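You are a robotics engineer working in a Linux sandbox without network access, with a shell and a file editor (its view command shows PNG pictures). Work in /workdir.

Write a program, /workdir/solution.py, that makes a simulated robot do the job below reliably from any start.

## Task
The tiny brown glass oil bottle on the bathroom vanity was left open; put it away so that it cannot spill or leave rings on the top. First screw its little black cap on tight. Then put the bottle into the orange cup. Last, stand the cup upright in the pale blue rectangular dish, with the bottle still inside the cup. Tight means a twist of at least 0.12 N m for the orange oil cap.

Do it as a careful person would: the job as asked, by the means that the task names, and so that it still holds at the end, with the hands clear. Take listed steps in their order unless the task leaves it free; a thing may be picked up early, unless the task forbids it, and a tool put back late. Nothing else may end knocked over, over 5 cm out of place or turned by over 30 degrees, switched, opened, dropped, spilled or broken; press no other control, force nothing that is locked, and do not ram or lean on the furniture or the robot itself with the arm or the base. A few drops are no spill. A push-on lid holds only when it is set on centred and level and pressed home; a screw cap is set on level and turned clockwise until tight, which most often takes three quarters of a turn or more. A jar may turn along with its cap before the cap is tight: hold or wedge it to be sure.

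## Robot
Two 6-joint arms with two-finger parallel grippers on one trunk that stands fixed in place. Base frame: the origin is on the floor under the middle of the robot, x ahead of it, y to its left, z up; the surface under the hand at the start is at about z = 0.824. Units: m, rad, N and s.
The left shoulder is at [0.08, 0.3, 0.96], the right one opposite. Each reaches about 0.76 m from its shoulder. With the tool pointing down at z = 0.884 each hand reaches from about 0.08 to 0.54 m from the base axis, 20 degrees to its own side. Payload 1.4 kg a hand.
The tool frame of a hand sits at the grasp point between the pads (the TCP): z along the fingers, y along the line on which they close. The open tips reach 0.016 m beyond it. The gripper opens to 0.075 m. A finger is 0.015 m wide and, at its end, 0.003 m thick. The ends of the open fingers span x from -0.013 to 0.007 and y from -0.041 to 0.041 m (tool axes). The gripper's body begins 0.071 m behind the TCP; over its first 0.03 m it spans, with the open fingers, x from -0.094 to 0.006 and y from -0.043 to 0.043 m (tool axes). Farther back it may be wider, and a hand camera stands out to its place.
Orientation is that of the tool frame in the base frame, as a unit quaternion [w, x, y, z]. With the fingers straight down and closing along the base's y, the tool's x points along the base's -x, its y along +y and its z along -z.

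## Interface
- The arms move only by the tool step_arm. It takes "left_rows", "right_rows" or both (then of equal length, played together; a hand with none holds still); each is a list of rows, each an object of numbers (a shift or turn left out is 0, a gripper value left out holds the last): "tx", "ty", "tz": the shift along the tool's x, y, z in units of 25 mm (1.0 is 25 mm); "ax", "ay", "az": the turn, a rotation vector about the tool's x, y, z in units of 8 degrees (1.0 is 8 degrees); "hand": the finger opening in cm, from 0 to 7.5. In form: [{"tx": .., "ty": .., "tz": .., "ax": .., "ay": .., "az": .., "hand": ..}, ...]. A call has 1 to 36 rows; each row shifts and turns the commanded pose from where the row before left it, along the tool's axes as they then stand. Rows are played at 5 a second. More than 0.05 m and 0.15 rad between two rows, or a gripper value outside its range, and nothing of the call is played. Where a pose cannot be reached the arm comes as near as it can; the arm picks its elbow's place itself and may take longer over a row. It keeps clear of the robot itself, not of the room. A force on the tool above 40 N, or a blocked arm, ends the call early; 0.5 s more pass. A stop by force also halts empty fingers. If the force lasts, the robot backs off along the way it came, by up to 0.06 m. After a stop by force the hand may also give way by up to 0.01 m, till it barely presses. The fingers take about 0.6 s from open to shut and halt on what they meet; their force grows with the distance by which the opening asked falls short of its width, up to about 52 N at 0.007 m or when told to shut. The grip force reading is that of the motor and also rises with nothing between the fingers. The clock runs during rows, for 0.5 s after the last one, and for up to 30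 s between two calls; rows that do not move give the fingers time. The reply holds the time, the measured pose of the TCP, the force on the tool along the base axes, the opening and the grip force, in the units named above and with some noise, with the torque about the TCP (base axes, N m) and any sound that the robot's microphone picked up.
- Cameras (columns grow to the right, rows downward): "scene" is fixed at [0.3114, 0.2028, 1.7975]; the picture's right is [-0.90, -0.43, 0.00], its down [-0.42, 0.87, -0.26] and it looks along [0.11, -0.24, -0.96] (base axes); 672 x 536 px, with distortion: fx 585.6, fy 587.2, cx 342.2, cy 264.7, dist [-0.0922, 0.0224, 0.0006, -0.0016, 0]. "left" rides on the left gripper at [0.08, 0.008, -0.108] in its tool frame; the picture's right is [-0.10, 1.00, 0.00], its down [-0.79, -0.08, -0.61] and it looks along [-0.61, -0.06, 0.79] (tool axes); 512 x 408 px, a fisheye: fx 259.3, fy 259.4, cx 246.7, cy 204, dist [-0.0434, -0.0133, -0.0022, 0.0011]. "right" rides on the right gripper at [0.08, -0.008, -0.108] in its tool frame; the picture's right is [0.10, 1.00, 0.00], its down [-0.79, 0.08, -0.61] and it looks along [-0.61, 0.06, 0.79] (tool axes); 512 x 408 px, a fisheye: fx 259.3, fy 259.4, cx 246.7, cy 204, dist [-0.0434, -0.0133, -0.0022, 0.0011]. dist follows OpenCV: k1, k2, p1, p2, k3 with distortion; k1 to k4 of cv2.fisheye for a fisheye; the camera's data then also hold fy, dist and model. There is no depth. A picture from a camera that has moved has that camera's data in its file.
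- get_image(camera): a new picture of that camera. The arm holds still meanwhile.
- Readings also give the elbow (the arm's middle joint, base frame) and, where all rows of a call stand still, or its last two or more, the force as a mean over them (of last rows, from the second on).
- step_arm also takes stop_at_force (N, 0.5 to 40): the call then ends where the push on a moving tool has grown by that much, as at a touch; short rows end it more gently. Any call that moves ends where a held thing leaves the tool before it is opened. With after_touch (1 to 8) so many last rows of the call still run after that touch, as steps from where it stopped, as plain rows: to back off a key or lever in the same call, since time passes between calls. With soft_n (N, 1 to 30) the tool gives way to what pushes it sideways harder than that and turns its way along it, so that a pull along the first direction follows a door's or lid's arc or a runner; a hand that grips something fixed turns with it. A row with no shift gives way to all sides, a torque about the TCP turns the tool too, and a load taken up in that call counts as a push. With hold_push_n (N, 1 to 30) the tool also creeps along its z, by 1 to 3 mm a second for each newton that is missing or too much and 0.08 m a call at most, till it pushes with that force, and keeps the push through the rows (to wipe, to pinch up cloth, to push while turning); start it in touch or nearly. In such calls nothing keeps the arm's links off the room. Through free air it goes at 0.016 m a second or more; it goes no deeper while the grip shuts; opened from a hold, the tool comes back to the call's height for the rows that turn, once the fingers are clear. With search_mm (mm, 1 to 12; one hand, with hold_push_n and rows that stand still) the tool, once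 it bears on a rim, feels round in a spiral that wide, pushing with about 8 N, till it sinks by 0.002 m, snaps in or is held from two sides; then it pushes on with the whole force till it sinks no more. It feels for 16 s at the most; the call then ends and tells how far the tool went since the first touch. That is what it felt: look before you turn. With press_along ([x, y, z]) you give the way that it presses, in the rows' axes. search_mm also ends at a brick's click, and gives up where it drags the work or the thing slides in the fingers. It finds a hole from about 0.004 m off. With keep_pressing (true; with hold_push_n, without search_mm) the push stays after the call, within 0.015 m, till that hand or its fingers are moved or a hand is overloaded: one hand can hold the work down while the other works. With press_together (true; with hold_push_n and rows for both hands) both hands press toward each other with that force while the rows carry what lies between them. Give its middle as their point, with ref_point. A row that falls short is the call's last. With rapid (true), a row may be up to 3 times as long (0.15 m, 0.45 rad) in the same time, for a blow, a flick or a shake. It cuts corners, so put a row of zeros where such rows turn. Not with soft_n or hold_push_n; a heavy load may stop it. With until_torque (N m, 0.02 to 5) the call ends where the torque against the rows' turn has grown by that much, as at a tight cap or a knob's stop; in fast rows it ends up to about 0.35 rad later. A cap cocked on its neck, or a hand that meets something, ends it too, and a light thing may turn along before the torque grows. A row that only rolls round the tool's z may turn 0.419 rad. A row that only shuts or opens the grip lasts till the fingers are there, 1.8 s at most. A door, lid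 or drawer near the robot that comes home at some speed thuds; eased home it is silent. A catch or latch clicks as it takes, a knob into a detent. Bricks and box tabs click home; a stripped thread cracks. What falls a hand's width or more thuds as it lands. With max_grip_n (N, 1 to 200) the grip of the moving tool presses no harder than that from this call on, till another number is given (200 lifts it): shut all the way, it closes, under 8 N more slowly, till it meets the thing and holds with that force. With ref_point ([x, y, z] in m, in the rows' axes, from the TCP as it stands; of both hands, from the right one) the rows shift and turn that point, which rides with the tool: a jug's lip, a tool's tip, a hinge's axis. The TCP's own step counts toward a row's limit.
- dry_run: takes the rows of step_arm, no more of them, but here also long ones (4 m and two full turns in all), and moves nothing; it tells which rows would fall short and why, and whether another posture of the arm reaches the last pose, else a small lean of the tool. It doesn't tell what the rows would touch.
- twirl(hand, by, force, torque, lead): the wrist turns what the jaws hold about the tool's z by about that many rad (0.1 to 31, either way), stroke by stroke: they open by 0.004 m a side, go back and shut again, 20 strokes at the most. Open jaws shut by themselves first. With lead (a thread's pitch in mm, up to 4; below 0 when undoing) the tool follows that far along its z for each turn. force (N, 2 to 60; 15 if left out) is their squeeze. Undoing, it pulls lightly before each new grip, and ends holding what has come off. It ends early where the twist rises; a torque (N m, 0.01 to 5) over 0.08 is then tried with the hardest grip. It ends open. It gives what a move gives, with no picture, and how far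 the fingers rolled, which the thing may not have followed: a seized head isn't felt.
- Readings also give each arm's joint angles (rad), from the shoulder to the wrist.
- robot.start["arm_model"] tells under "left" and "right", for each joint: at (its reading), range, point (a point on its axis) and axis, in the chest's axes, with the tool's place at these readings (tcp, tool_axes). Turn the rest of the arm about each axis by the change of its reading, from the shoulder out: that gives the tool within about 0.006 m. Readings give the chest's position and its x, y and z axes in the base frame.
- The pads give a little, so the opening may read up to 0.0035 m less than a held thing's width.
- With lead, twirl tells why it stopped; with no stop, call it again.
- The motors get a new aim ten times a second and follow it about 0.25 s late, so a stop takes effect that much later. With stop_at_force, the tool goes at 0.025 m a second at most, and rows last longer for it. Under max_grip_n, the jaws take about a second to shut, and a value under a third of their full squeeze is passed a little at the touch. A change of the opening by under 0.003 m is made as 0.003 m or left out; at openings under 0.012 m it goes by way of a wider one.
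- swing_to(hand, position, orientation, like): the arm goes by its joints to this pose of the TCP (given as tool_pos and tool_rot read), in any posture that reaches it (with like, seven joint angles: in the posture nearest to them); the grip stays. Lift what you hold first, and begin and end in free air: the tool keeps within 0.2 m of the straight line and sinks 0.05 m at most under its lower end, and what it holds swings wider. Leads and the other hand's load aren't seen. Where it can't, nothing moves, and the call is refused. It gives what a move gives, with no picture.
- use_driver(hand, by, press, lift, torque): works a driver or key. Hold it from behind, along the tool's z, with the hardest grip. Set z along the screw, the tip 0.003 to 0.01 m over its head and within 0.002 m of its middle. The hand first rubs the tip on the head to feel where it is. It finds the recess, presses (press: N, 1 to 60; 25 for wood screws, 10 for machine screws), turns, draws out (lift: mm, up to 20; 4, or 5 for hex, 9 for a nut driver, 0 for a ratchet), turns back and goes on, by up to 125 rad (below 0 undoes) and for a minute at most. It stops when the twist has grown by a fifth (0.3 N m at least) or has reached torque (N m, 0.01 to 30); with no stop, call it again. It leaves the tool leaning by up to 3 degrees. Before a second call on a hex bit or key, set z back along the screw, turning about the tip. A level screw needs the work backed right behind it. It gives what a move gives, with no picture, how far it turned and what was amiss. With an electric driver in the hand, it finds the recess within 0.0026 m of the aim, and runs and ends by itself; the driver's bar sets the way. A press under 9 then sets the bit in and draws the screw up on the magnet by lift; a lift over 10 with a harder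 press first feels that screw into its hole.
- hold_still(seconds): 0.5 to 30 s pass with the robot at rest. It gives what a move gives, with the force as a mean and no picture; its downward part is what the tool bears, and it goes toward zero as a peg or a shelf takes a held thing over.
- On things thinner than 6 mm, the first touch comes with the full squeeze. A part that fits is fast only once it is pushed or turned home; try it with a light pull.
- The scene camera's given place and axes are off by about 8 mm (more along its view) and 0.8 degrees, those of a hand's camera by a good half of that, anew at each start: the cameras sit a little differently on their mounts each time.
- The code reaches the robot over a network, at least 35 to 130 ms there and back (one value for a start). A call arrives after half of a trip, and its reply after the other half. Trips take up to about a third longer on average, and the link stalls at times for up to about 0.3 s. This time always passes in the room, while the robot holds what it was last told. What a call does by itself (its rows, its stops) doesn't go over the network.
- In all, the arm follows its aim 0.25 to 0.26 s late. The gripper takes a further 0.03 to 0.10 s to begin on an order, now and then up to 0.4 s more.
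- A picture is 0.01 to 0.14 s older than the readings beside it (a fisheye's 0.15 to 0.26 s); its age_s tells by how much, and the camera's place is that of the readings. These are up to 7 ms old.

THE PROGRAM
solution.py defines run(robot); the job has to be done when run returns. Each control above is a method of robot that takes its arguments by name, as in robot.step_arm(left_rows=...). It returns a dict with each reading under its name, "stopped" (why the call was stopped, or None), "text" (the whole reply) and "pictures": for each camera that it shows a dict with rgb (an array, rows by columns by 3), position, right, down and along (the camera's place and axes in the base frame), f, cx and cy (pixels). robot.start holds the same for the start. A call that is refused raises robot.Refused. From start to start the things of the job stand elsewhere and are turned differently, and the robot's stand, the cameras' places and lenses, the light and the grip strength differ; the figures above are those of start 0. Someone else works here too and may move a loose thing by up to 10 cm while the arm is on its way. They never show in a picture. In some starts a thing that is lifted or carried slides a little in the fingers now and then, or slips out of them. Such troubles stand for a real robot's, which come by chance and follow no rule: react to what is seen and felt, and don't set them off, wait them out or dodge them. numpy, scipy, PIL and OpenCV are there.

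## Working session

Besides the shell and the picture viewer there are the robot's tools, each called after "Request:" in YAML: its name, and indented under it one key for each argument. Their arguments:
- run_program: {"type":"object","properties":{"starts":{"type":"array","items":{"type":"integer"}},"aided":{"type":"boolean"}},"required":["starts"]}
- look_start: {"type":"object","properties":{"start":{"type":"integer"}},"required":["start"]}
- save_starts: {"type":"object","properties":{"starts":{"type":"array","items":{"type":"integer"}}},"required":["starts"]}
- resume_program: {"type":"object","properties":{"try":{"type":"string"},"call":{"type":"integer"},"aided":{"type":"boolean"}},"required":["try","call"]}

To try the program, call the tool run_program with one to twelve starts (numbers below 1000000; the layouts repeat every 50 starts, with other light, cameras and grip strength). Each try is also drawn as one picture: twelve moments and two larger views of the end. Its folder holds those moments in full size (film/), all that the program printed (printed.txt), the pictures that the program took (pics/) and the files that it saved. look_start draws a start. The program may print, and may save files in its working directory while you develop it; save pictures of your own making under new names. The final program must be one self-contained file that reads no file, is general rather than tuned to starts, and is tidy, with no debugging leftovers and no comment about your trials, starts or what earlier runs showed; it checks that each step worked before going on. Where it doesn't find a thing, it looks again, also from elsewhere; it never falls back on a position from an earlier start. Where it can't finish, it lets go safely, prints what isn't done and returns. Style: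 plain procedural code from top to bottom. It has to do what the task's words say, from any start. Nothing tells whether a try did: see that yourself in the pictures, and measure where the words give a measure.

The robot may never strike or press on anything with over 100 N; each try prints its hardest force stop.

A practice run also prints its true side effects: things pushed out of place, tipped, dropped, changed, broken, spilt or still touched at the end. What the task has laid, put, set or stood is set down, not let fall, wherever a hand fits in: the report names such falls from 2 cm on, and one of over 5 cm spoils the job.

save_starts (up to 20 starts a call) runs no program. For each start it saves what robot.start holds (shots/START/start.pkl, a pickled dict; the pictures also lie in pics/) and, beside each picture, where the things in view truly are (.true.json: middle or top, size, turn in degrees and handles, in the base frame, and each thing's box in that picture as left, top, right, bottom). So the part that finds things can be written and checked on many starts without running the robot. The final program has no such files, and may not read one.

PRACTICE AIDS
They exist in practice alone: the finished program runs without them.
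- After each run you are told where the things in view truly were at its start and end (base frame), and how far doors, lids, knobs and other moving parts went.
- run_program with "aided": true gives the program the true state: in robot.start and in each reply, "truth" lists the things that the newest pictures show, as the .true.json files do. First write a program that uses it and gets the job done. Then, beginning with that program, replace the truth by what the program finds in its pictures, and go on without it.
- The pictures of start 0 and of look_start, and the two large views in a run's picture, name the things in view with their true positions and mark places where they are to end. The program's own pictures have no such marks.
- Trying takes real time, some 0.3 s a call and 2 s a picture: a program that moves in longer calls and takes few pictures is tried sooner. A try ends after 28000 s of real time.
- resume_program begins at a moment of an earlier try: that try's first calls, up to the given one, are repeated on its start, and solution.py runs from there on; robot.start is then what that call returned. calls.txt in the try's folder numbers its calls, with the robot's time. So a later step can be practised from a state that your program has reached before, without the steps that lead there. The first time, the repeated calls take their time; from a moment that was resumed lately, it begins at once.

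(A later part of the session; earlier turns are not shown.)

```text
truly, at the end (base frame, m): orange oil bottle middle [0.47, -0.23, 0.867], turned 74.0 degrees; orange cup middle [0.467, -0.225, 0.877], turned 12.0 degrees; soap dish middle [0.463, -0.226, 0.839], turned 114.0 degrees; coil hair tie middle [0.366, -0.429, 0.974], turned 35.0 degrees; hair dryer cord middle [0.397, -0.437, 0.927]; curling iron switch middle [0.429, -0.347, 0.866], slid to 0.0 (shut 0.0, open 0.012); fuchsia lipstick middle [0.343, -0.484, 0.995], turned -45.0 degrees; fuchsia lipstick cap middle [0.343, -0.484, 1.02], turned -45.0 degrees; orange oil cap middle [0.47, -0.23, 0.896], turned -122.0 degrees; glass ring dish middle [0.417, -0.481, 0.985], turned -45.0 degrees; coil hair tie middle [0.358, -0.53, 0.974], turned -5.0 degrees; curling iron middle [0.473, -0.391, 0.843], turned -45.0 degrees; curling iron clamp middle [0.506, -0.424, 0.861], turned to -0.0 degrees (shut 0.0, open 20.0); water spray trigger middle [0.572, -0.31, 0.96], turned to -0.0 degrees (shut 0.0, open 22.0); black claw clip middle [0.409, -0.57, 0.989], turned -30.0 degrees; coil hair tie middle [0.468, -0.539, 0.974], turned -45.0 degrees
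truly, parts that move: curling iron switch slides from 0 (shut) to 12 (open) mm: 0 at the start, 0 to 0 on the way, 0 at the end; water spray trigger turns from 0 (shut) to 22 (open) degrees: -0 at the start, -0 to -0 on the way, -0 at the end; curling iron clamp turns from 0 (shut) to 20 (open) degrees: -0 at the start, -0 to -0 on the way, -0 at the end; beard wash pump slides from 0 (shut) to 14 (open) mm: -0 at the start, -0 to -0 on the way, -0 at the end; black claw clip jaw turns from 0 (shut) to 45 (open) degrees: -0 at the start, -0 to -0 on the way, -0 at the end; sink stopper slides from 0 (shut) to 6 (open) mm: 0 at the start, 0 to 0 on the way, 0 at the end; cold sink handle turns from 0 (shut) to 70 (open) degrees: 0 at the start, 0 to 0 on the way, 0 at the end; hot sink handle turns from 0 (shut) to 70 (open) degrees: 0 at the start, 0 to 0 on the way, 0 at the end
done: the capped bottle stands in the cup, and the cup in the dish

start 704316: the program ran to its end; ended at 412 s after 219 calls; force stops 0; side effects: none; picture: runs/044_start704316/film.png
truly, at the start (base frame, m): orange oil bottle middle [0.433, 0.032, 0.858], turned -151.0 degrees; orange cup middle [0.515, 0.1, 0.872], turned 13.0 degrees; soap dish middle [0.471, -0.164, 0.839], turned -29.0 degrees; curling iron middle [0.508, -0.355, 0.843], turned -45.0 degrees; hair dryer cord middle [0.432, -0.401, 0.927]; coil hair tie middle [0.401, -0.394, 0.974], turned 35.0 degrees; curling iron clamp middle [0.542, -0.389, 0.861], turned to -0.0 degrees (shut 0.0, open 20.0); curling iron cord middle [0.525, -0.306, 0.719]; water spray trigger middle [0.607, -0.275, 0.96], turned to -0.0 degrees (shut 0.0, open 22.0); fuchsia lipstick middle [0.378, -0.449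, 0.995], turned -45.0 degrees; glass ring dish middle [0.453, -0.445, 0.985], turned -45.0 degrees; water spray bottle middle [0.636, -0.291, 0.917], turned -120.0 degrees; fuchsia lipstick cap middle [0.378, -0.449, 1.02], turned -45.0 degrees; orange oil cap middle [0.643, 0.205, 0.837], turned -45.0 degrees; coil hair tie middle [0.393, -0.495, 0.974], turned -5.0 degrees; toilet flush lever middle [0.439, -0.482, 0.728], turned to -0.0 degrees (shut 0.0, open 32.0)
truly, at the end (base frame, m): orange oil bottle middle [0.478, -0.173, 0.867], turned -170.0 degrees; orange cup middle [0.473, -0.166, 0.877], turned -11.0 degrees; soap dish middle [0.471, -0.164, 0.839], turned -29.0 degrees; coil hair tie middle [0.401, -0.394, 0.974], turned 35.0 degrees; fuchsia lipstick middle [0.378, -0.449, 0.995], turned -45.0 degrees; fuchsia lipstick cap middle [0.378, -0.449, 1.02], turned -45.0 degrees; hair dryer cord middle [0.432, -0.401, 0.927]; curling iron switch middle [0.465, -0.312, 0.866], slid to 0.0 (shut 0.0, open 0.012); coil hair tie middle [0.393, -0.495, 0.974], turned -5.0 degrees; glass ring dish middle [0.453, -0.445, 0.985], turned -45.0 degrees; orange oil cap middle [0.478, -0.173, 0.896], turned -156.0 degrees; curling iron middle [0.508, -0.355, 0.843], turned -45.0 degrees; black claw clip middle [0.444, -0.535, 0.989], turned -30.0 degrees; black claw clip jaw middle [0.433, -0.554, 0.985], turned to -0.0 degrees (shut 0.0, open 45.0); curling iron clamp middle [0.542, -0.389, 0.861], turned to -0.0 degrees (shut 0.0, open 20.0); coil hair tie middle [0.503, -0.503, 0.974], turned -45.0 degrees
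truly, parts that move: curling iron clamp turns from 0 (shut) to 20 (open) degrees: -0 at the start, -0 to -0 on the way, -0 at the end; water spray trigger turns from 0 (shut) to 22 (open) degrees: -0 at the start, -0 to -0 on the way, -0 at the end; toilet flush lever turns from 0 (shut) to 32 (open) degrees: -0 at the start, -0 to -0 on the way, -0 at the end; black claw clip jaw turns from 0 (shut) to 45 (open) degrees: -0 at the start, -0 to -0 on the way, -0 at the end; curling iron switch slides from 0 (shut) to 12 (open) mm: 0 at the start, 0 to 0 on the way, 0 at the end; sink stopper slides from 0 (shut) to 6 (open) mm: 0 at the start, 0 to 0 on the way, 0 at the end; beard wash pump slides from 0 (shut) to 14 (open) mm: -0 at the start, -0 to -0 on the way, -0 at the end; cold sink handle turns from 0 (shut) to 70 (open) degrees: 0 at the start, 0 to 0 on the way, 0 at the end
done: the capped bottle stands in the cup, and the cup in the dish

start 77123: the program ran to its end; ended at 516 s after 274 calls; force stops 0; side effects: none; picture: runs/044_start77123/film.png
truly, at the start (base frame, m): orange oil bottle middle [0.447, -0.003, 0.858], turned 141.0 degrees; orange cup middle [0.585, 0.165, 0.872], turned 140.0 degrees; soap dish middle [0.473, -0.158, 0.839], turned -7.0 degrees; curling iron middle [0.508, -0.355, 0.843], turned -45.0 degrees; hair dryer cord middle [0.432, -0.401, 0.927]; coil hair tie middle [0.401, -0.394, 0.974], turned 35.0 degrees; curling iron clamp middle [0.542, -0.389, 0.861], turned to -0.0 degrees (shut 0.0, open 20.0); curling iron cord middle [0.525, -0.306, 0.719]; water spray trigger middle [0.607, -0.275, 0.96], turned to -0.0 degrees (shut 0.0, open 22.0); fuchsia lipstick middle [0.378,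 -0.449, 0.995], turned -45.0 degrees; glass ring dish middle [0.453, -0.445, 0.985], turned -45.0 degrees; water spray bottle middle [0.636, -0.291, 0.917], turned -120.0 degrees; fuchsia lipstick cap middle [0.378, -0.449, 1.02], turned -45.0 degrees; orange oil cap middle [0.643, 0.205, 0.837], turned -45.0 degrees; coil hair tie middle [0.393, -0.495, 0.974], turned -5.0 degrees; toilet flush lever middle [0.439, -0.482, 0.728], turned to -0.0 degrees (shut 0.0, open 32.0)
truly, at the end (base frame, m): orange oil bottle middle [0.483, -0.164, 0.867], turned 136.0 degrees; orange cup middle [0.479, -0.159, 0.877], turned 108.0 degrees; soap dish middle [0.473, -0.158, 0.839], turned -7.0 degrees; coil hair tie middle [0.401, -0.394, 0.974], turned 35.0 degrees; fuchsia lipstick middle [0.378, -0.449, 0.995], turned -45.0 degrees; fuchsia lipstick cap middle [0.378, -0.449, 1.02], turned -45.0 degrees; hair dryer cord middle [0.432, -0.401, 0.927]; curling iron switch middle [0.465, -0.312, 0.866], slid to 0.0 (shut 0.0, open 0.012); coil hair tie middle [0.393, -0.495, 0.974], turned -5.0 degrees; glass ring dish middle [0.453, -0.445, 0.985], turned -45.0 degrees; orange oil cap middle [0.483, -0.165, 0.896], turned -116.0 degrees; curling iron middle [0.508, -0.355, 0.843], turned -45.0 degrees; black claw clip middle [0.444, -0.535, 0.989], turned -30.0 degrees; black claw clip jaw middle [0.433, -0.554, 0.985], turned to -0.0 degrees (shut 0.0, open 45.0); curling iron clamp middle [0.542, -0.389, 0.861], turned to -0.0 degrees (shut 0.0, open 20.0); coil hair tie middle [0.503, -0.503, 0.974], turned -45.0 degrees
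truly, parts that move: curling iron clamp turns from 0 (shut) to 20 (open) degrees: -0 at the start, -0 to -0 on the way, -0 at the end; water spray trigger turns from 0 (shut) to 22 (open) degrees: -0 at the start, -0 to -0 on the way, -0 at the end; toilet flush lever turns from 0 (shut) to 32 (open) degrees: -0 at the start, -0 to -0 on the way, -0 at the end; curling iron switch slides from 0 (shut) to 12 (open) mm: 0 at the start, 0 to 0 on the way, 0 at the end; black claw clip jaw turns from 0 (shut) to 45 (open) degrees: -0 at the start, -0 to -0 on the way, -0 at the end; sink stopper slides from 0 (shut) to 6 (open) mm: 0 at the start, 0 to 0 on the way, 0 at the end; beard wash pump slides from 0 (shut) to 14 (open) mm: -0 at the start, -0 to -0 on the way, -0 at the end; cold sink handle turns from 0 (shut) to 70 (open) degrees: 0 at the start, 0 to 0 on the way, 0 at the end
done: the capped bottle stands in the cup, and the cup in the dish

start 802577: the program ran to its end; ended at 433 s after 220 calls; force stops 0; side effects: none; picture: runs/044_start802577/film.png
truly, at the start (base frame, m): orange oil bottle middle [0.433, 0.054, 0.858], turned 17.0 degrees; orange cup middle [0.557, 0.154, 0.872], turned 33.0 degrees; soap dish middle [0.482, -0.183, 0.839], turned 153.0 degrees; curling iron middle [0.508, -0.355, 0.843], turned -45.0 degrees; hair dryer cord middle [0.432, -0.401, 0.927]; coil hair tie middle [0.401, -0.394, 0.974], turned 35.0 degrees; curling iron clamp middle [0.542, -0.389, 0.861], turned to -0.0 degrees (shut 0.0, open 20.0); curling iron cord middle [0.525, -0.306, 0.719]; water spray trigger middle [0.607, -0.275, 0.96], turned to -0.0 degrees (shut 0.0, open 22.0); fuchsia lipstick middle [0.378,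 -0.449, 0.995], turned -45.0 degrees; glass ring dish middle [0.453, -0.445, 0.985], turned -45.0 degrees; water spray bottle middle [0.636, -0.291, 0.917], turned -120.0 degrees; fuchsia lipstick cap middle [0.378, -0.449, 1.02], turned -45.0 degrees; orange oil cap middle [0.643, 0.205, 0.837], turned -45.0 degrees; toilet flush lever middle [0.439, -0.482, 0.728], turned to -0.0 degrees (shut 0.0, open 32.0); coil hair tie middle [0.503, -0.503, 0.974], turned -45.0 degrees
truly, at the end (base frame, m): orange oil bottle middle [0.491, -0.189, 0.867], turned -2.0 degrees; orange cup middle [0.488, -0.188, 0.877], turned 0.0 degrees; soap dish middle [0.482, -0.183, 0.839], turned 153.0 degrees; coil hair tie middle [0.401, -0.394, 0.974], turned 35.0 degrees; fuchsia lipstick middle [0.378, -0.449, 0.995], turned -45.0 degrees; fuchsia lipstick cap middle [0.378, -0.449, 1.02], turned -45.0 degrees; hair dryer cord middle [0.432, -0.401, 0.927]; curling iron switch middle [0.465, -0.312, 0.866], slid to 0.0 (shut 0.0, open 0.012); coil hair tie middle [0.393, -0.495, 0.974], turned -5.0 degrees; glass ring dish middle [0.453, -0.445, 0.985], turned -45.0 degrees; orange oil cap middle [0.491, -0.189, 0.896], turned -73.0 degrees; curling iron middle [0.508, -0.355, 0.843], turned -45.0 degrees; black claw clip middle [0.444, -0.535, 0.989], turned -30.0 degrees; black claw clip jaw middle [0.433, -0.554, 0.985], turned to -0.0 degrees (shut 0.0, open 45.0); hair dryer switch middle [0.2, -0.615, 1.021], slid to 0.0 (shut 0.0, open 0.018); coil hair tie middle [0.503, -0.503, 0.974], turned -45.0 degrees
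truly, parts that move: curling iron clamp turns from 0 (shut) to 20 (open) degrees: -0 at the start, -0 to -0 on the way, -0 at the end; water spray trigger turns from 0 (shut) to 22 (open) degrees: -0 at the start, -0 to -0 on the way, -0 at the end; toilet flush lever turns from 0 (shut) to 32 (open) degrees: -0 at the start, -0 to -0 on the way, -0 at the end; curling iron switch slides from 0 (shut) to 12 (open) mm: 0 at the start, 0 to 0 on the way, 0 at the end; sink stopper slides from 0 (shut) to 6 (open) mm: 0 at the start, 0 to 0 on the way, 0 at the end; black claw clip jaw turns from 0 (shut) to 45 (open) degrees: -0 at the start, -0 to -0 on the way, -0 at the end; beard wash pump slides from 0 (shut) to 14 (open) mm: -0 at the start, -0 to -0 on the way, -0 at the end; cold sink handle turns from 0 (shut) to 70 (open) degrees: 0 at the start, 0 to 0 on the way, 0 at the end
done: the capped bottle stands in the cup, and the cup in the dish

start 630253: the program ran to its end; ended at 470 s after 257 calls; force stops 0; side effects: none; picture: runs/044_start630253/film.png
truly, at the start (base frame, m): orange oil bottle middle [0.501, 0.004, 0.858], turned -57.0 degrees; orange cup middle [0.573, 0.093, 0.872], turned 149.0 degrees; soap dish middle [0.492, -0.191, 0.839], turned 132.0 degrees; curling iron switch middle [0.5, -0.347, 0.866], slid to 0.0 (shut 0.0, open 0.012); coil hair tie middle [0.436, -0.429, 0.974], turned 35.0 degrees; hair dryer cord middle [0.467, -0.437, 0.927]; fuchsia lipstick middle [0.414, -0.484, 0.995], turned -45.0 degrees; fuchsia lipstick cap middle [0.414, -0.484, 1.02], turned -45.0 degrees; curling iron middle [0.543, -0.391, 0.843], turned -45.0 degrees; glass ring dish middle [0.488, -0.481, 0.985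], turned -45.0 degrees; coil hair tie middle [0.429, -0.53, 0.974], turned -5.0 degrees; curling iron clamp middle [0.577, -0.424, 0.861], turned to -0.0 degrees (shut 0.0, open 20.0); curling iron cord middle [0.56, -0.341, 0.719]; orange oil cap middle [0.679, 0.17, 0.837], turned -45.0 degrees; toilet flush lever middle [0.474, -0.518, 0.728], turned to -0.0 degrees (shut 0.0, open 32.0); black claw clip middle [0.479, -0.57, 0.989], turned -30.0 degrees
truly, at the end (base frame, m): orange oil bottle middle [0.499, -0.199, 0.867], turned -75.0 degrees; orange cup middle [0.493, -0.195, 0.877], turned 125.0 degrees; soap dish middle [0.492, -0.191, 0.839], turned 132.0 degrees; coil hair tie middle [0.436, -0.429, 0.974], turned 35.0 degrees; fuchsia lipstick middle [0.414, -0.484, 0.995], turned -45.0 degrees; fuchsia lipstick cap middle [0.414, -0.484, 1.02], turned -45.0 degrees; hair dryer cord middle [0.467, -0.437, 0.927]; orange oil cap middle [0.499, -0.199, 0.896], turned -130.0 degrees; curling iron switch middle [0.5, -0.347, 0.866], slid to 0.0 (shut 0.0, open 0.012); coil hair tie middle [0.429, -0.53, 0.974], turned -5.0 degrees; glass ring dish middle [0.488, -0.481, 0.985], turned -45.0 degrees; curling iron middle [0.543, -0.391, 0.843], turned -45.0 degrees; black claw clip middle [0.479, -0.57, 0.989], turned -30.0 degrees; black claw clip jaw middle [0.468, -0.59, 0.985], turned to -0.0 degrees (shut 0.0, open 45.0); curling iron clamp middle [0.577, -0.424, 0.861], turned to -0.0 degrees (shut 0.0, open 20.0); coil hair tie middle [0.539, -0.539, 0.974], turned -45.0 degrees
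truly, parts that move: curling iron switch slides from 0 (shut) to 12 (open) mm: 0 at the start, 0 to 0 on the way, 0 at the end; curling iron clamp turns from 0 (shut) to 20 (open) degrees: -0 at the start, -0 to -0 on the way, -0 at the end; toilet flush lever turns from 0 (shut) to 32 (open) degrees: -0 at the start, -0 to -0 on the way, -0 at the end; water spray trigger turns from 0 (shut) to 22 (open) degrees: -0 at the start, -0 to -0 on the way, -0 at the end; black claw clip jaw turns from 0 (shut) to 45 (open) degrees: -0 at the start, -0 to -0 on the way, -0 at the end; hair dryer switch slides from 0 (shut) to 18 (open) mm: 0 at the start, 0 to 0 on the way, 0 at the end; sink stopper slides from 0 (shut) to 6 (open) mm: 0 at the start, 0 to 0 on the way, 0 at the end; beard wash pump slides from 0 (shut) to 14 (open) mm: -0 at the start, -0 to -0 on the way, -0 at the end
done: the capped bottle stands in the cup, and the cup in the dish

start 690490: the program ran to its end; ended at 531 s after 270 calls; force stops 0; side effects: none; picture: runs/044_start690490/film.png
truly, at the start (base frame, m): orange oil bottle middle [0.455, -0.034, 0.858], turned 150.0 degrees; orange cup middle [0.519, 0.105, 0.872], turned -107.0 degrees; soap dish middle [0.481, -0.163, 0.839], turned -149.0 degrees; curling iron middle [0.508, -0.355, 0.843], turned -45.0 degrees; hair dryer cord middle [0.432, -0.401, 0.927]; coil hair tie middle [0.401, -0.394, 0.974], turned 35.0 degrees; curling iron clamp middle [0.542, -0.389, 0.861], turned to -0.0 degrees (shut 0.0, open 20.0); curling iron cord middle [0.525, -0.306, 0.719]; water spray trigger middle [0.607, -0.275, 0.96], turned to -0.0 degrees (shut 0.0, open 22.0); fuchsia lipstick middle [0.378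, -0.449, 0.995], turned -45.0 degrees; glass ring dish middle [0.453, -0.445, 0.985], turned -45.0 degrees; water spray bottle middle [0.636, -0.291, 0.917], turned -120.0 degrees; fuchsia lipstick cap middle [0.378, -0.449, 1.02], turned -45.0 degrees; orange oil cap middle [0.643, 0.205, 0.837], turned -45.0 degrees; coil hair tie middle [0.393, -0.495, 0.974], turned -5.0 degrees; toilet flush lever middle [0.439, -0.482, 0.728], turned to -0.0 degrees (shut 0.0, open 32.0)
truly, at the end (base frame, m): orange oil bottle middle [0.485, -0.159, 0.867], turned 145.0 degrees; orange cup middle [0.482, -0.159, 0.877], turned -132.0 degrees; soap dish middle [0.481, -0.163, 0.839], turned -149.0 degrees; coil hair tie middle [0.401, -0.394, 0.974], turned 35.0 degrees; fuchsia lipstick middle [0.378, -0.449, 0.995], turned -45.0 degrees; fuchsia lipstick cap middle [0.378, -0.449, 1.02], turned -45.0 degrees; hair dryer cord middle [0.432, -0.401, 0.927]; curling iron switch middle [0.465, -0.312, 0.866], slid to 0.0 (shut 0.0, open 0.012); coil hair tie middle [0.393, -0.495, 0.974], turned -5.0 degrees; glass ring dish middle [0.453, -0.445, 0.985], turned -45.0 degrees; orange oil cap middle [0.485, -0.159, 0.896], turned -142.0 degrees; curling iron middle [0.508, -0.355, 0.843], turned -45.0 degrees; black claw clip middle [0.444, -0.535, 0.989], turned -30.0 degrees; black claw clip jaw middle [0.433, -0.554, 0.985], turned to -0.0 degrees (shut 0.0, open 45.0); curling iron clamp middle [0.542, -0.389, 0.861], turned to -0.0 degrees (shut 0.0, open 20.0); coil hair tie middle [0.503, -0.503, 0.974], turned -45.0 degrees
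truly, parts that move: curling iron clamp turns from 0 (shut) to 20 (open) degrees: -0 at the start, -0 to -0 on the way, -0 at the end; water spray trigger turns from 0 (shut) to 22 (open) degrees: -0 at the start, -0 to -0 on the way, -0 at the end; toilet flush lever turns from 0 (shut) to 32 (open) degrees: -0 at the start, -0 to -0 on the way, -0 at the end; curling iron switch slides from 0 (shut) to 12 (open) mm: 0 at the start, 0 to 0 on the way, 0 at the end; black claw clip jaw turns from 0 (shut) to 45 (open) degrees: -0 at the start, -0 to -0 on the way, -0 at the end; hair dryer switch slides from 0 (shut) to 18 (open) mm: 0 at the start, 0 to 0 on the way, 0 at the end; beard wash pump slides from 0 (shut) to 14 (open) mm: -0 at the start, -0 to -0 on the way, -0 at the end; cold sink handle turns from 0 (shut) to 70 (open) degrees: 0 at the start, 0 to 0 on the way, 0 at the end
done: the capped bottle stands in the cup, and the cup in the dish

start 465209: the program ran to its end; ended at 454 s after 231 calls; force stops 0; side effects: none; picture: runs/044_start465209/film.png
truly, at the start (base frame, m): orange oil bottle middle [0.487, 0.098, 0.858], turned -126.0 degrees; orange cup middle [0.553, 0.134, 0.872], turned 44.0 degrees; soap dish middle [0.491, -0.143, 0.839], turned -44.0 degrees; curling iron middle [0.508, -0.355, 0.843], turned -45.0 degrees; hair dryer cord middle [0.432, -0.401, 0.927]; coil hair tie middle [0.401, -0.394, 0.974], turned 35.0 degrees; curling iron clamp middle [0.542, -0.389, 0.861], turned to -0.0 degrees (shut 0.0, open 20.0); curling iron cord middle [0.525, -0.306, 0.719]; water spray trigger middle [0.607, -0.275, 0.96], turned to -0.0 degrees (shut 0.0, open 22.0); fuchsia lipstick middle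 [0.378, -0.449, 0.995], turned -45.0 degrees; glass ring dish middle [0.453, -0.445, 0.985], turned -45.0 degrees; water spray bottle middle [0.636, -0.291, 0.917], turned -120.0 degrees; orange oil cap middle [0.643, 0.205, 0.837], turned -45.0 degrees; toilet flush lever middle [0.439, -0.482, 0.728], turned to -0.0 degrees (shut 0.0, open 32.0); coil hair tie middle [0.503, -0.503, 0.974], turned -45.0 degrees; beard wash bottle middle [0.716, -0.26, 0.899], turned -155.0 degrees
truly, at the end (base frame, m): orange oil bottle middle [0.498, -0.15, 0.867], turned -179.0 degrees; orange cup middle [0.495, -0.145, 0.877], turned 15.0 degrees; soap dish middle [0.491, -0.143, 0.839], turned -44.0 degrees; coil hair tie middle [0.401, -0.394, 0.974], turned 35.0 degrees; fuchsia lipstick middle [0.378, -0.449, 0.995], turned -45.0 degrees; fuchsia lipstick cap middle [0.378, -0.449, 1.02], turned -45.0 degrees; hair dryer cord middle [0.432, -0.401, 0.927]; curling iron switch middle [0.465, -0.312, 0.866], slid to 0.0 (shut 0.0, open 0.012); coil hair tie middle [0.393, -0.495, 0.974], turned -5.0 degrees; glass ring dish middle [0.453, -0.445, 0.985], turned -45.0 degrees; orange oil cap middle [0.498, -0.15, 0.896], turned -152.0 degrees; curling iron middle [0.508, -0.355, 0.843], turned -45.0 degrees; black claw clip middle [0.444, -0.535, 0.989], turned -30.0 degrees; black claw clip jaw middle [0.433, -0.554, 0.985], turned to -0.0 degrees (shut 0.0, open 45.0); coil hair tie middle [0.503, -0.503, 0.974], turned -45.0 degrees; curling iron clamp middle [0.542, -0.389, 0.861], turned to -0.0 degrees (shut 0.0, open 20.0)
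truly, parts that move: curling iron clamp turns from 0 (shut) to 20 (open) degrees: -0 at the start, -0 to -0 on the way, -0 at the end; water spray trigger turns from 0 (shut) to 22 (open) degrees: -0 at the start, -0 to -0 on the way, -0 at the end; toilet flush lever turns from 0 (shut) to 32 (open) degrees: -0 at the start, -0 to -0 on the way, -0 at the end; beard wash pump slides from 0 (shut) to 14 (open) mm: -0 at the start, -0 to -0 on the way, -0 at the end; curling iron switch slides from 0 (shut) to 12 (open) mm: 0 at the start, 0 to 0 on the way, 0 at the end; sink stopper slides from 0 (shut) to 6 (open) mm: 0 at the start, 0 to 0 on the way, 0 at the end; black claw clip jaw turns from 0 (shut) to 45 (open) degrees: -0 at the start, -0 to -0 on the way, -0 at the end; cold sink handle turns from 0 (shut) to 70 (open) degrees: 0 at the start, 0 to 0 on the way, 0 at the end
done: the capped bottle stands in the cup, and the cup in the dish

start 410517: the program ran to its end; ended at 620 s after 324 calls; force stops 0; side effects: none; picture: runs/044_start410517/film.png
truly, at the start (base frame, m): orange oil bottle middle [0.455, 0.02, 0.858], turned -30.0 degrees; orange cup middle [0.543, 0.124, 0.872], turned 141.0 degrees; soap dish middle [0.424, -0.115, 0.839], turned -122.0 degrees; curling iron middle [0.508, -0.355, 0.843], turned -45.0 degrees; hair dryer cord middle [0.432, -0.401, 0.927]; coil hair tie middle [0.401, -0.394, 0.974], turned 35.0 degrees; curling iron clamp middle [0.542, -0.389, 0.861], turned to -0.0 degrees (shut 0.0, open 20.0); curling iron cord middle [0.525, -0.306, 0.719]; water spray trigger middle [0.607, -0.275, 0.96], turned to -0.0 degrees (shut 0.0, open 22.0); fuchsia lipstick middle [0.378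, -0.449, 0.995], turned -45.0 degrees; glass ring dish middle [0.453, -0.445, 0.985], turned -45.0 degrees; water spray bottle middle [0.636, -0.291, 0.917], turned -120.0 degrees; fuchsia lipstick cap middle [0.378, -0.449, 1.02], turned -45.0 degrees; orange oil cap middle [0.643, 0.205, 0.837], turned -45.0 degrees; coil hair tie middle [0.393, -0.495, 0.974], turned -5.0 degrees; toilet flush lever middle [0.439, -0.482, 0.728], turned to -0.0 degrees (shut 0.0, open 32.0)
truly, at the end (base frame, m): orange oil bottle middle [0.43, -0.119, 0.867], turned 50.0 degrees; orange cup middle [0.426, -0.117, 0.877], turned 114.0 degrees; soap dish middle [0.424, -0.115, 0.839], turned -122.0 degrees; coil hair tie middle [0.401, -0.394, 0.974], turned 35.0 degrees; fuchsia lipstick middle [0.378, -0.449, 0.995], turned -45.0 degrees; fuchsia lipstick cap middle [0.378, -0.449, 1.02], turned -45.0 degrees; hair dryer cord middle [0.432, -0.401, 0.927]; coil hair tie middle [0.393, -0.495, 0.974], turned -5.0 degrees; curling iron switch middle [0.465, -0.312, 0.866], slid to 0.0 (shut 0.0, open 0.012); glass ring dish middle [0.453, -0.445, 0.985], turned -45.0 degrees; orange oil cap middle [0.43, -0.119, 0.896], turned -34.0 degrees; curling iron middle [0.508, -0.355, 0.843], turned -45.0 degrees; black claw clip middle [0.444, -0.535, 0.989], turned -30.0 degrees; black claw clip jaw middle [0.433, -0.554, 0.985], turned to -0.0 degrees (shut 0.0, open 45.0); hair dryer switch middle [0.2, -0.615, 1.021], slid to 0.0 (shut 0.0, open 0.018); coil hair tie middle [0.503, -0.503, 0.974], turned -45.0 degrees
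truly, parts that move: curling iron clamp turns from 0 (shut) to 20 (open) degrees: -0 at the start, -0 to -0 on the way, -0 at the end; water spray trigger turns from 0 (shut) to 22 (open) degrees: -0 at the start, -0 to -0 on the way, -0 at the end; toilet flush lever turns from 0 (shut) to 32 (open) degrees: -0 at the start, -0 to -0 on the way, -0 at the end; black claw clip jaw turns from 0 (shut) to 45 (open) degrees: -0 at the start, -0 to -0 on the way, -0 at the end; curling iron switch slides from 0 (shut) to 12 (open) mm: 0 at the start, 0 to 0 on the way, 0 at the end; hair dryer switch slides from 0 (shut) to 18 (open) mm: 0 at the start, 0 to 0 on the way, 0 at the end; sink stopper slides from 0 (shut) to 6 (open) mm: 0 at the start, 0 to 0 on the way, 0 at the end; beard wash pump slides from 0 (shut) to 14 (open) mm: -0 at the start, -0 to -0 on the way, -0 at the end
trouble: the left hand was stopped while lifting (stopped in row 9 (left hand): the held thing left the tool; the commanded pose is now the measured one)
done: the capped bottle stands in the cup, and the cup in the dish

start 838870: the program ran to its end; ended at 494 s after 256 calls; force stops 0; side effects: none; picture: runs/044_start838870/film.png
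truly, at the start (base frame, m): orange oil bottle middle [0.486, 0.008, 0.858], turned 39.0 degrees; orange cup middle [0.52, 0.101, 0.872], turned -51.0 degrees; soap dish middle [0.477, -0.173, 0.839], turned 111.0 degrees; curling iron middle [0.508, -0.355, 0.843], turned -45.0 degrees; hair dryer cord middle [0.432, -0.401, 0.927]; coil hair tie middle [0.401, -0.394, 0.974], turned 35.0 degrees; curling iron clamp middle [0.542, -0.389, 0.861], turned to -0.0 degrees (shut 0.0, open 20.0); curling iron cord middle [0.525, -0.306, 0.719]; water spray trigger middle [0.607, -0.275, 0.96], turned to -0.0 degrees (shut 0.0, open 22.0); fuchsia lipstick middle [0.378, -0.449, 0.995], turned -45.0 degrees; glass ring dish middle [0.453, -0.445, 0.985], turned -45.0 degrees; water spray bottle middle [0.636, -0.291, 0.917], turned -120.0 degrees; fuchsia lipstick cap middle [0.378, -0.449, 1.02], turned -45.0 degrees; orange oil cap middle [0.643, 0.205, 0.837], turned -45.0 degrees; coil hair tie middle [0.393, -0.495, 0.974], turned -5.0 degrees; toilet flush lever middle [0.439, -0.482, 0.728], turned to -0.0 degrees (shut 0.0, open 32.0)
truly, at the end (base frame, m): orange oil bottle middle [0.484, -0.178, 0.867], turned 34.0 degrees; orange cup middle [0.482, -0.175, 0.877], turned -75.0 degrees; soap dish middle [0.477, -0.173, 0.839], turned 111.0 degrees; coil hair tie middle [0.401, -0.394, 0.974], turned 35.0 degrees; fuchsia lipstick middle [0.378, -0.449, 0.995], turned -45.0 degrees; fuchsia lipstick cap middle [0.378, -0.449, 1.02], turned -45.0 degrees; hair dryer cord middle [0.432, -0.401, 0.927]; curling iron switch middle [0.465, -0.312, 0.866], slid to 0.0 (shut 0.0, open 0.012); coil hair tie middle [0.393, -0.495, 0.974], turned -5.0 degrees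; glass ring dish middle [0.453, -0.445, 0.985], turned -45.0 degrees; orange oil cap middle [0.484, -0.178, 0.896], turned -151.0 degrees; curling iron middle [0.508, -0.355, 0.843], turned -45.0 degrees; black claw clip middle [0.444, -0.535, 0.989], turned -30.0 degrees; black claw clip jaw middle [0.433, -0.554, 0.985], turned to -0.0 degrees (shut 0.0, open 45.0); curling iron clamp middle [0.542, -0.389, 0.861], turned to -0.0 degrees (shut 0.0, open 20.0); coil hair tie middle [0.503, -0.503, 0.974], turned -45.0 degrees
truly, parts that move: curling iron clamp turns from 0 (shut) to 20 (open) degrees: -0 at the start, -0 to -0 on the way, -0 at the end; water spray trigger turns from 0 (shut) to 22 (open) degrees: -0 at the start, -0 to -0 on the way, -0 at the end; toilet flush lever turns from 0 (shut) to 32 (open) degrees: -0 at the start, -0 to -0 on the way, -0 at the end; black claw clip jaw turns from 0 (shut) to 45 (open) degrees: -0 at the start, -0 to -0 on the way, -0 at the end; curling iron switch slides from 0 (shut) to 12 (open) mm: 0 at the start, 0 to 0 on the way, 0 at the end; hair dryer switch slides from 0 (shut) to 18 (open) mm: 0 at the start, 0 to 0 on the way, 0 at the end; beard wash pump slides from 0 (shut) to 14 (open) mm: -0 at the start, -0 to -0 on the way, -0 at the end; cold sink handle turns from 0 (shut) to 70 (open) degrees: 0 at the start, 0 to 0 on the way, 0 at the end
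done: the capped bottle stands in the cup, and the cup in the dish
```

```bash
cd /workdir; cmp solution.py final_v4.py && cmp solution.py runs/044_start410517/solution.py && echo same; for d in runs/044_start*; do echo "$d: $(tr '\n' '|' < $d/printed.txt | cut -c1-220)"; done; grep -nE "open\(|pickle|truth|np\.load|imwrite|imread|\.save\(" solution.py; grep -n "print(" solution.py; wc -l solution.py; ls runs/044_start410517/film
```

```text
same
runs/044_start212200: done: the capped bottle stands in the cup, and the cup in the dish|
runs/044_start262744: done: the capped bottle stands in the cup, and the cup in the dish|
runs/044_start410517: trouble: the left hand was stopped while lifting (stopped in row 9 (left hand): the held thing left the tool; the commanded pose is now the measured one)|done: the capped bottle stands in the cup, and the cup in the dish
runs/044_start465209: done: the capped bottle stands in the cup, and the cup in the dish|
runs/044_start609095: done: the capped bottle stands in the cup, and the cup in the dish|
runs/044_start630253: done: the capped bottle stands in the cup, and the cup in the dish|
runs/044_start690490: done: the capped bottle stands in the cup, and the cup in the dish|
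runs/044_start704316: done: the capped bottle stands in the cup, and the cup in the dish|
runs/044_start77123: done: the capped bottle stands in the cup, and the cup in the dish|
runs/044_start802577: done: the capped bottle stands in the cup, and the cup in the dish|
runs/044_start838870: done: the capped bottle stands in the cup, and the cup in the dish|
runs/044_start930888: done: the capped bottle stands in the cup, and the cup in the dish|
1920:            print("trouble while letting go:", trouble)
1936:            print("done: the capped bottle stands in the cup, and the cup in the dish")
1939:            print("trouble:", trouble)
1941:    print("not done:", ", ".join(result for result in STEPS if result not in S["done"]))
1941 solution.py
00_0s.png
01_38s.png
02_71s.png
03_124s.png
04_201s.png
05_326s.png
06_371s.png
07_430s.png
08_485s.png
09_551s.png
10_588s.png
11_620s.png
```

View /workdir/runs/044_start410517/film.png

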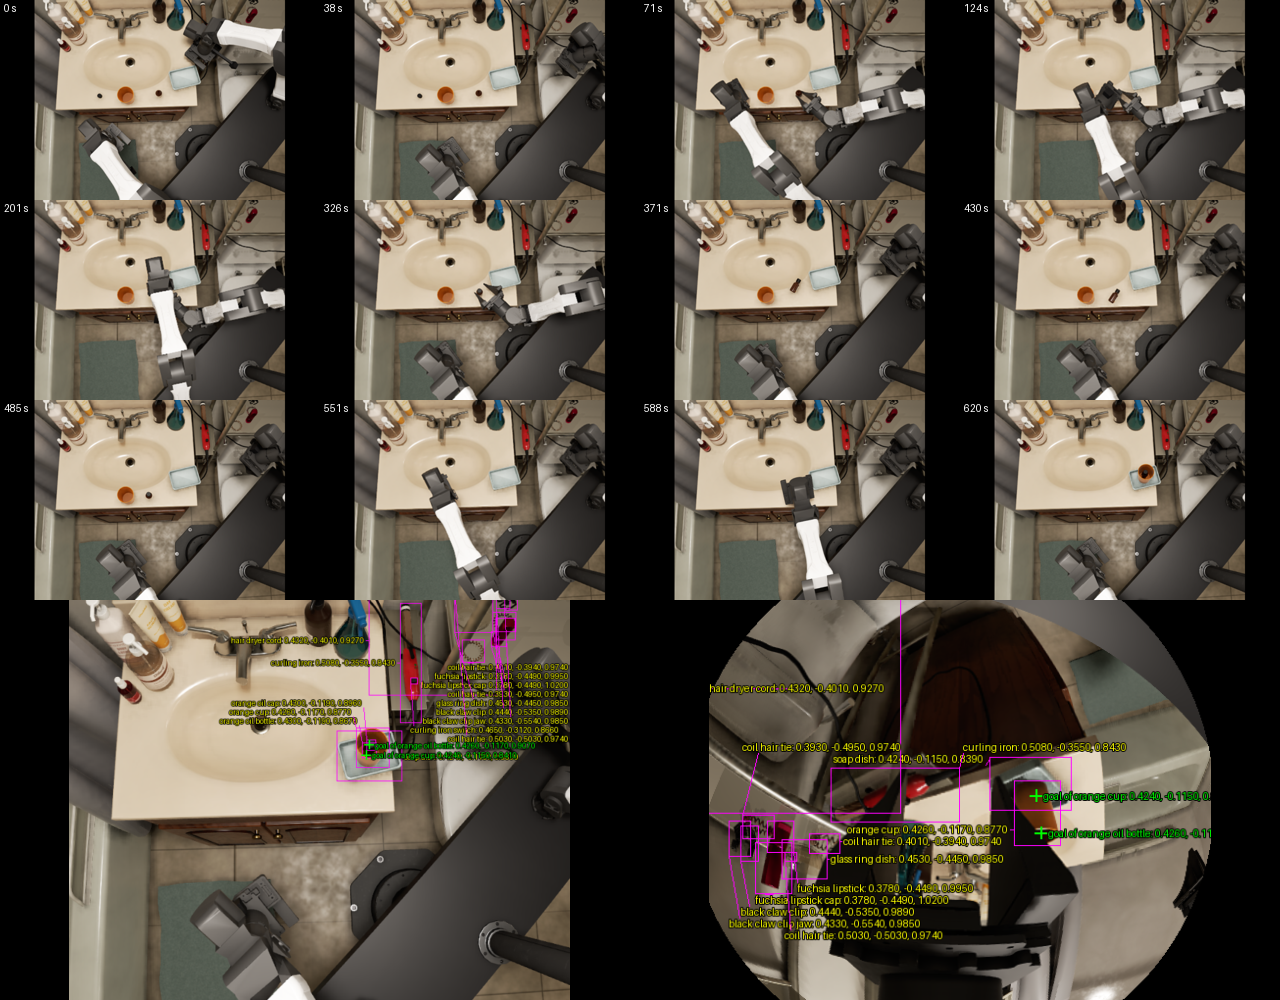

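```bash
cd /workdir; ls runs | cut -d_ -f1 | sort | uniq -c | tr '\n' ' '; echo; for d in runs/00[1-4]_* runs/034* runs/038* runs/039* runs/040* runs/042*; do [ -d $d ] && echo "$d: calls $(wc -l < $d/calls.txt 2>/dev/null), lines $(wc -l < $d/solution.py 2>/dev/null), truth-mentions $(grep -c truth $d/solution.py 2>/dev/null), last: $(tail -1 $d/printed.txt 2>/dev/null | cut -c1-100)"; done
```

```text
      1 003       1 004       1 005       1 006       1 007       1 008       1 009       1 010       1 011       1 012       1 013       1 014       1 015       1 016       6 017       1 018       1 019       1 020      12 021      12 022       1 023      12 024      12 025       1 030       6 031      12 032       8 033       1 035       1 036      12 037       1 039       1 040      12 041       1 043      12 044 
runs/003_start0: calls 71, lines 91, truth-mentions 3, last:  left t 53.6 p [0.5521 0.2178 0.9536] err mm [ 2.1 -2.2 -6.4] deg [ 0.29  0.43 -0.58] F [8.0, -0.6, 
runs/004_start12: calls 122, lines 110, truth-mentions 4, last:  left t 133.0 p [0.3597 0.034  1.0571] err mm [ -0.3 -46.   -2.9] deg [-12.07 -17.24  69.49] F [-4.3
runs/039_start630739: calls 295, lines 2013, truth-mentions 10, last: RESULT 50 later tool z 898.4 w 0.0648 f 50.9 cup [0.411, -0.017, 0.877] 2
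runs/040_start630739: calls 329, lines 2032, truth-mentions 11, last: done
```

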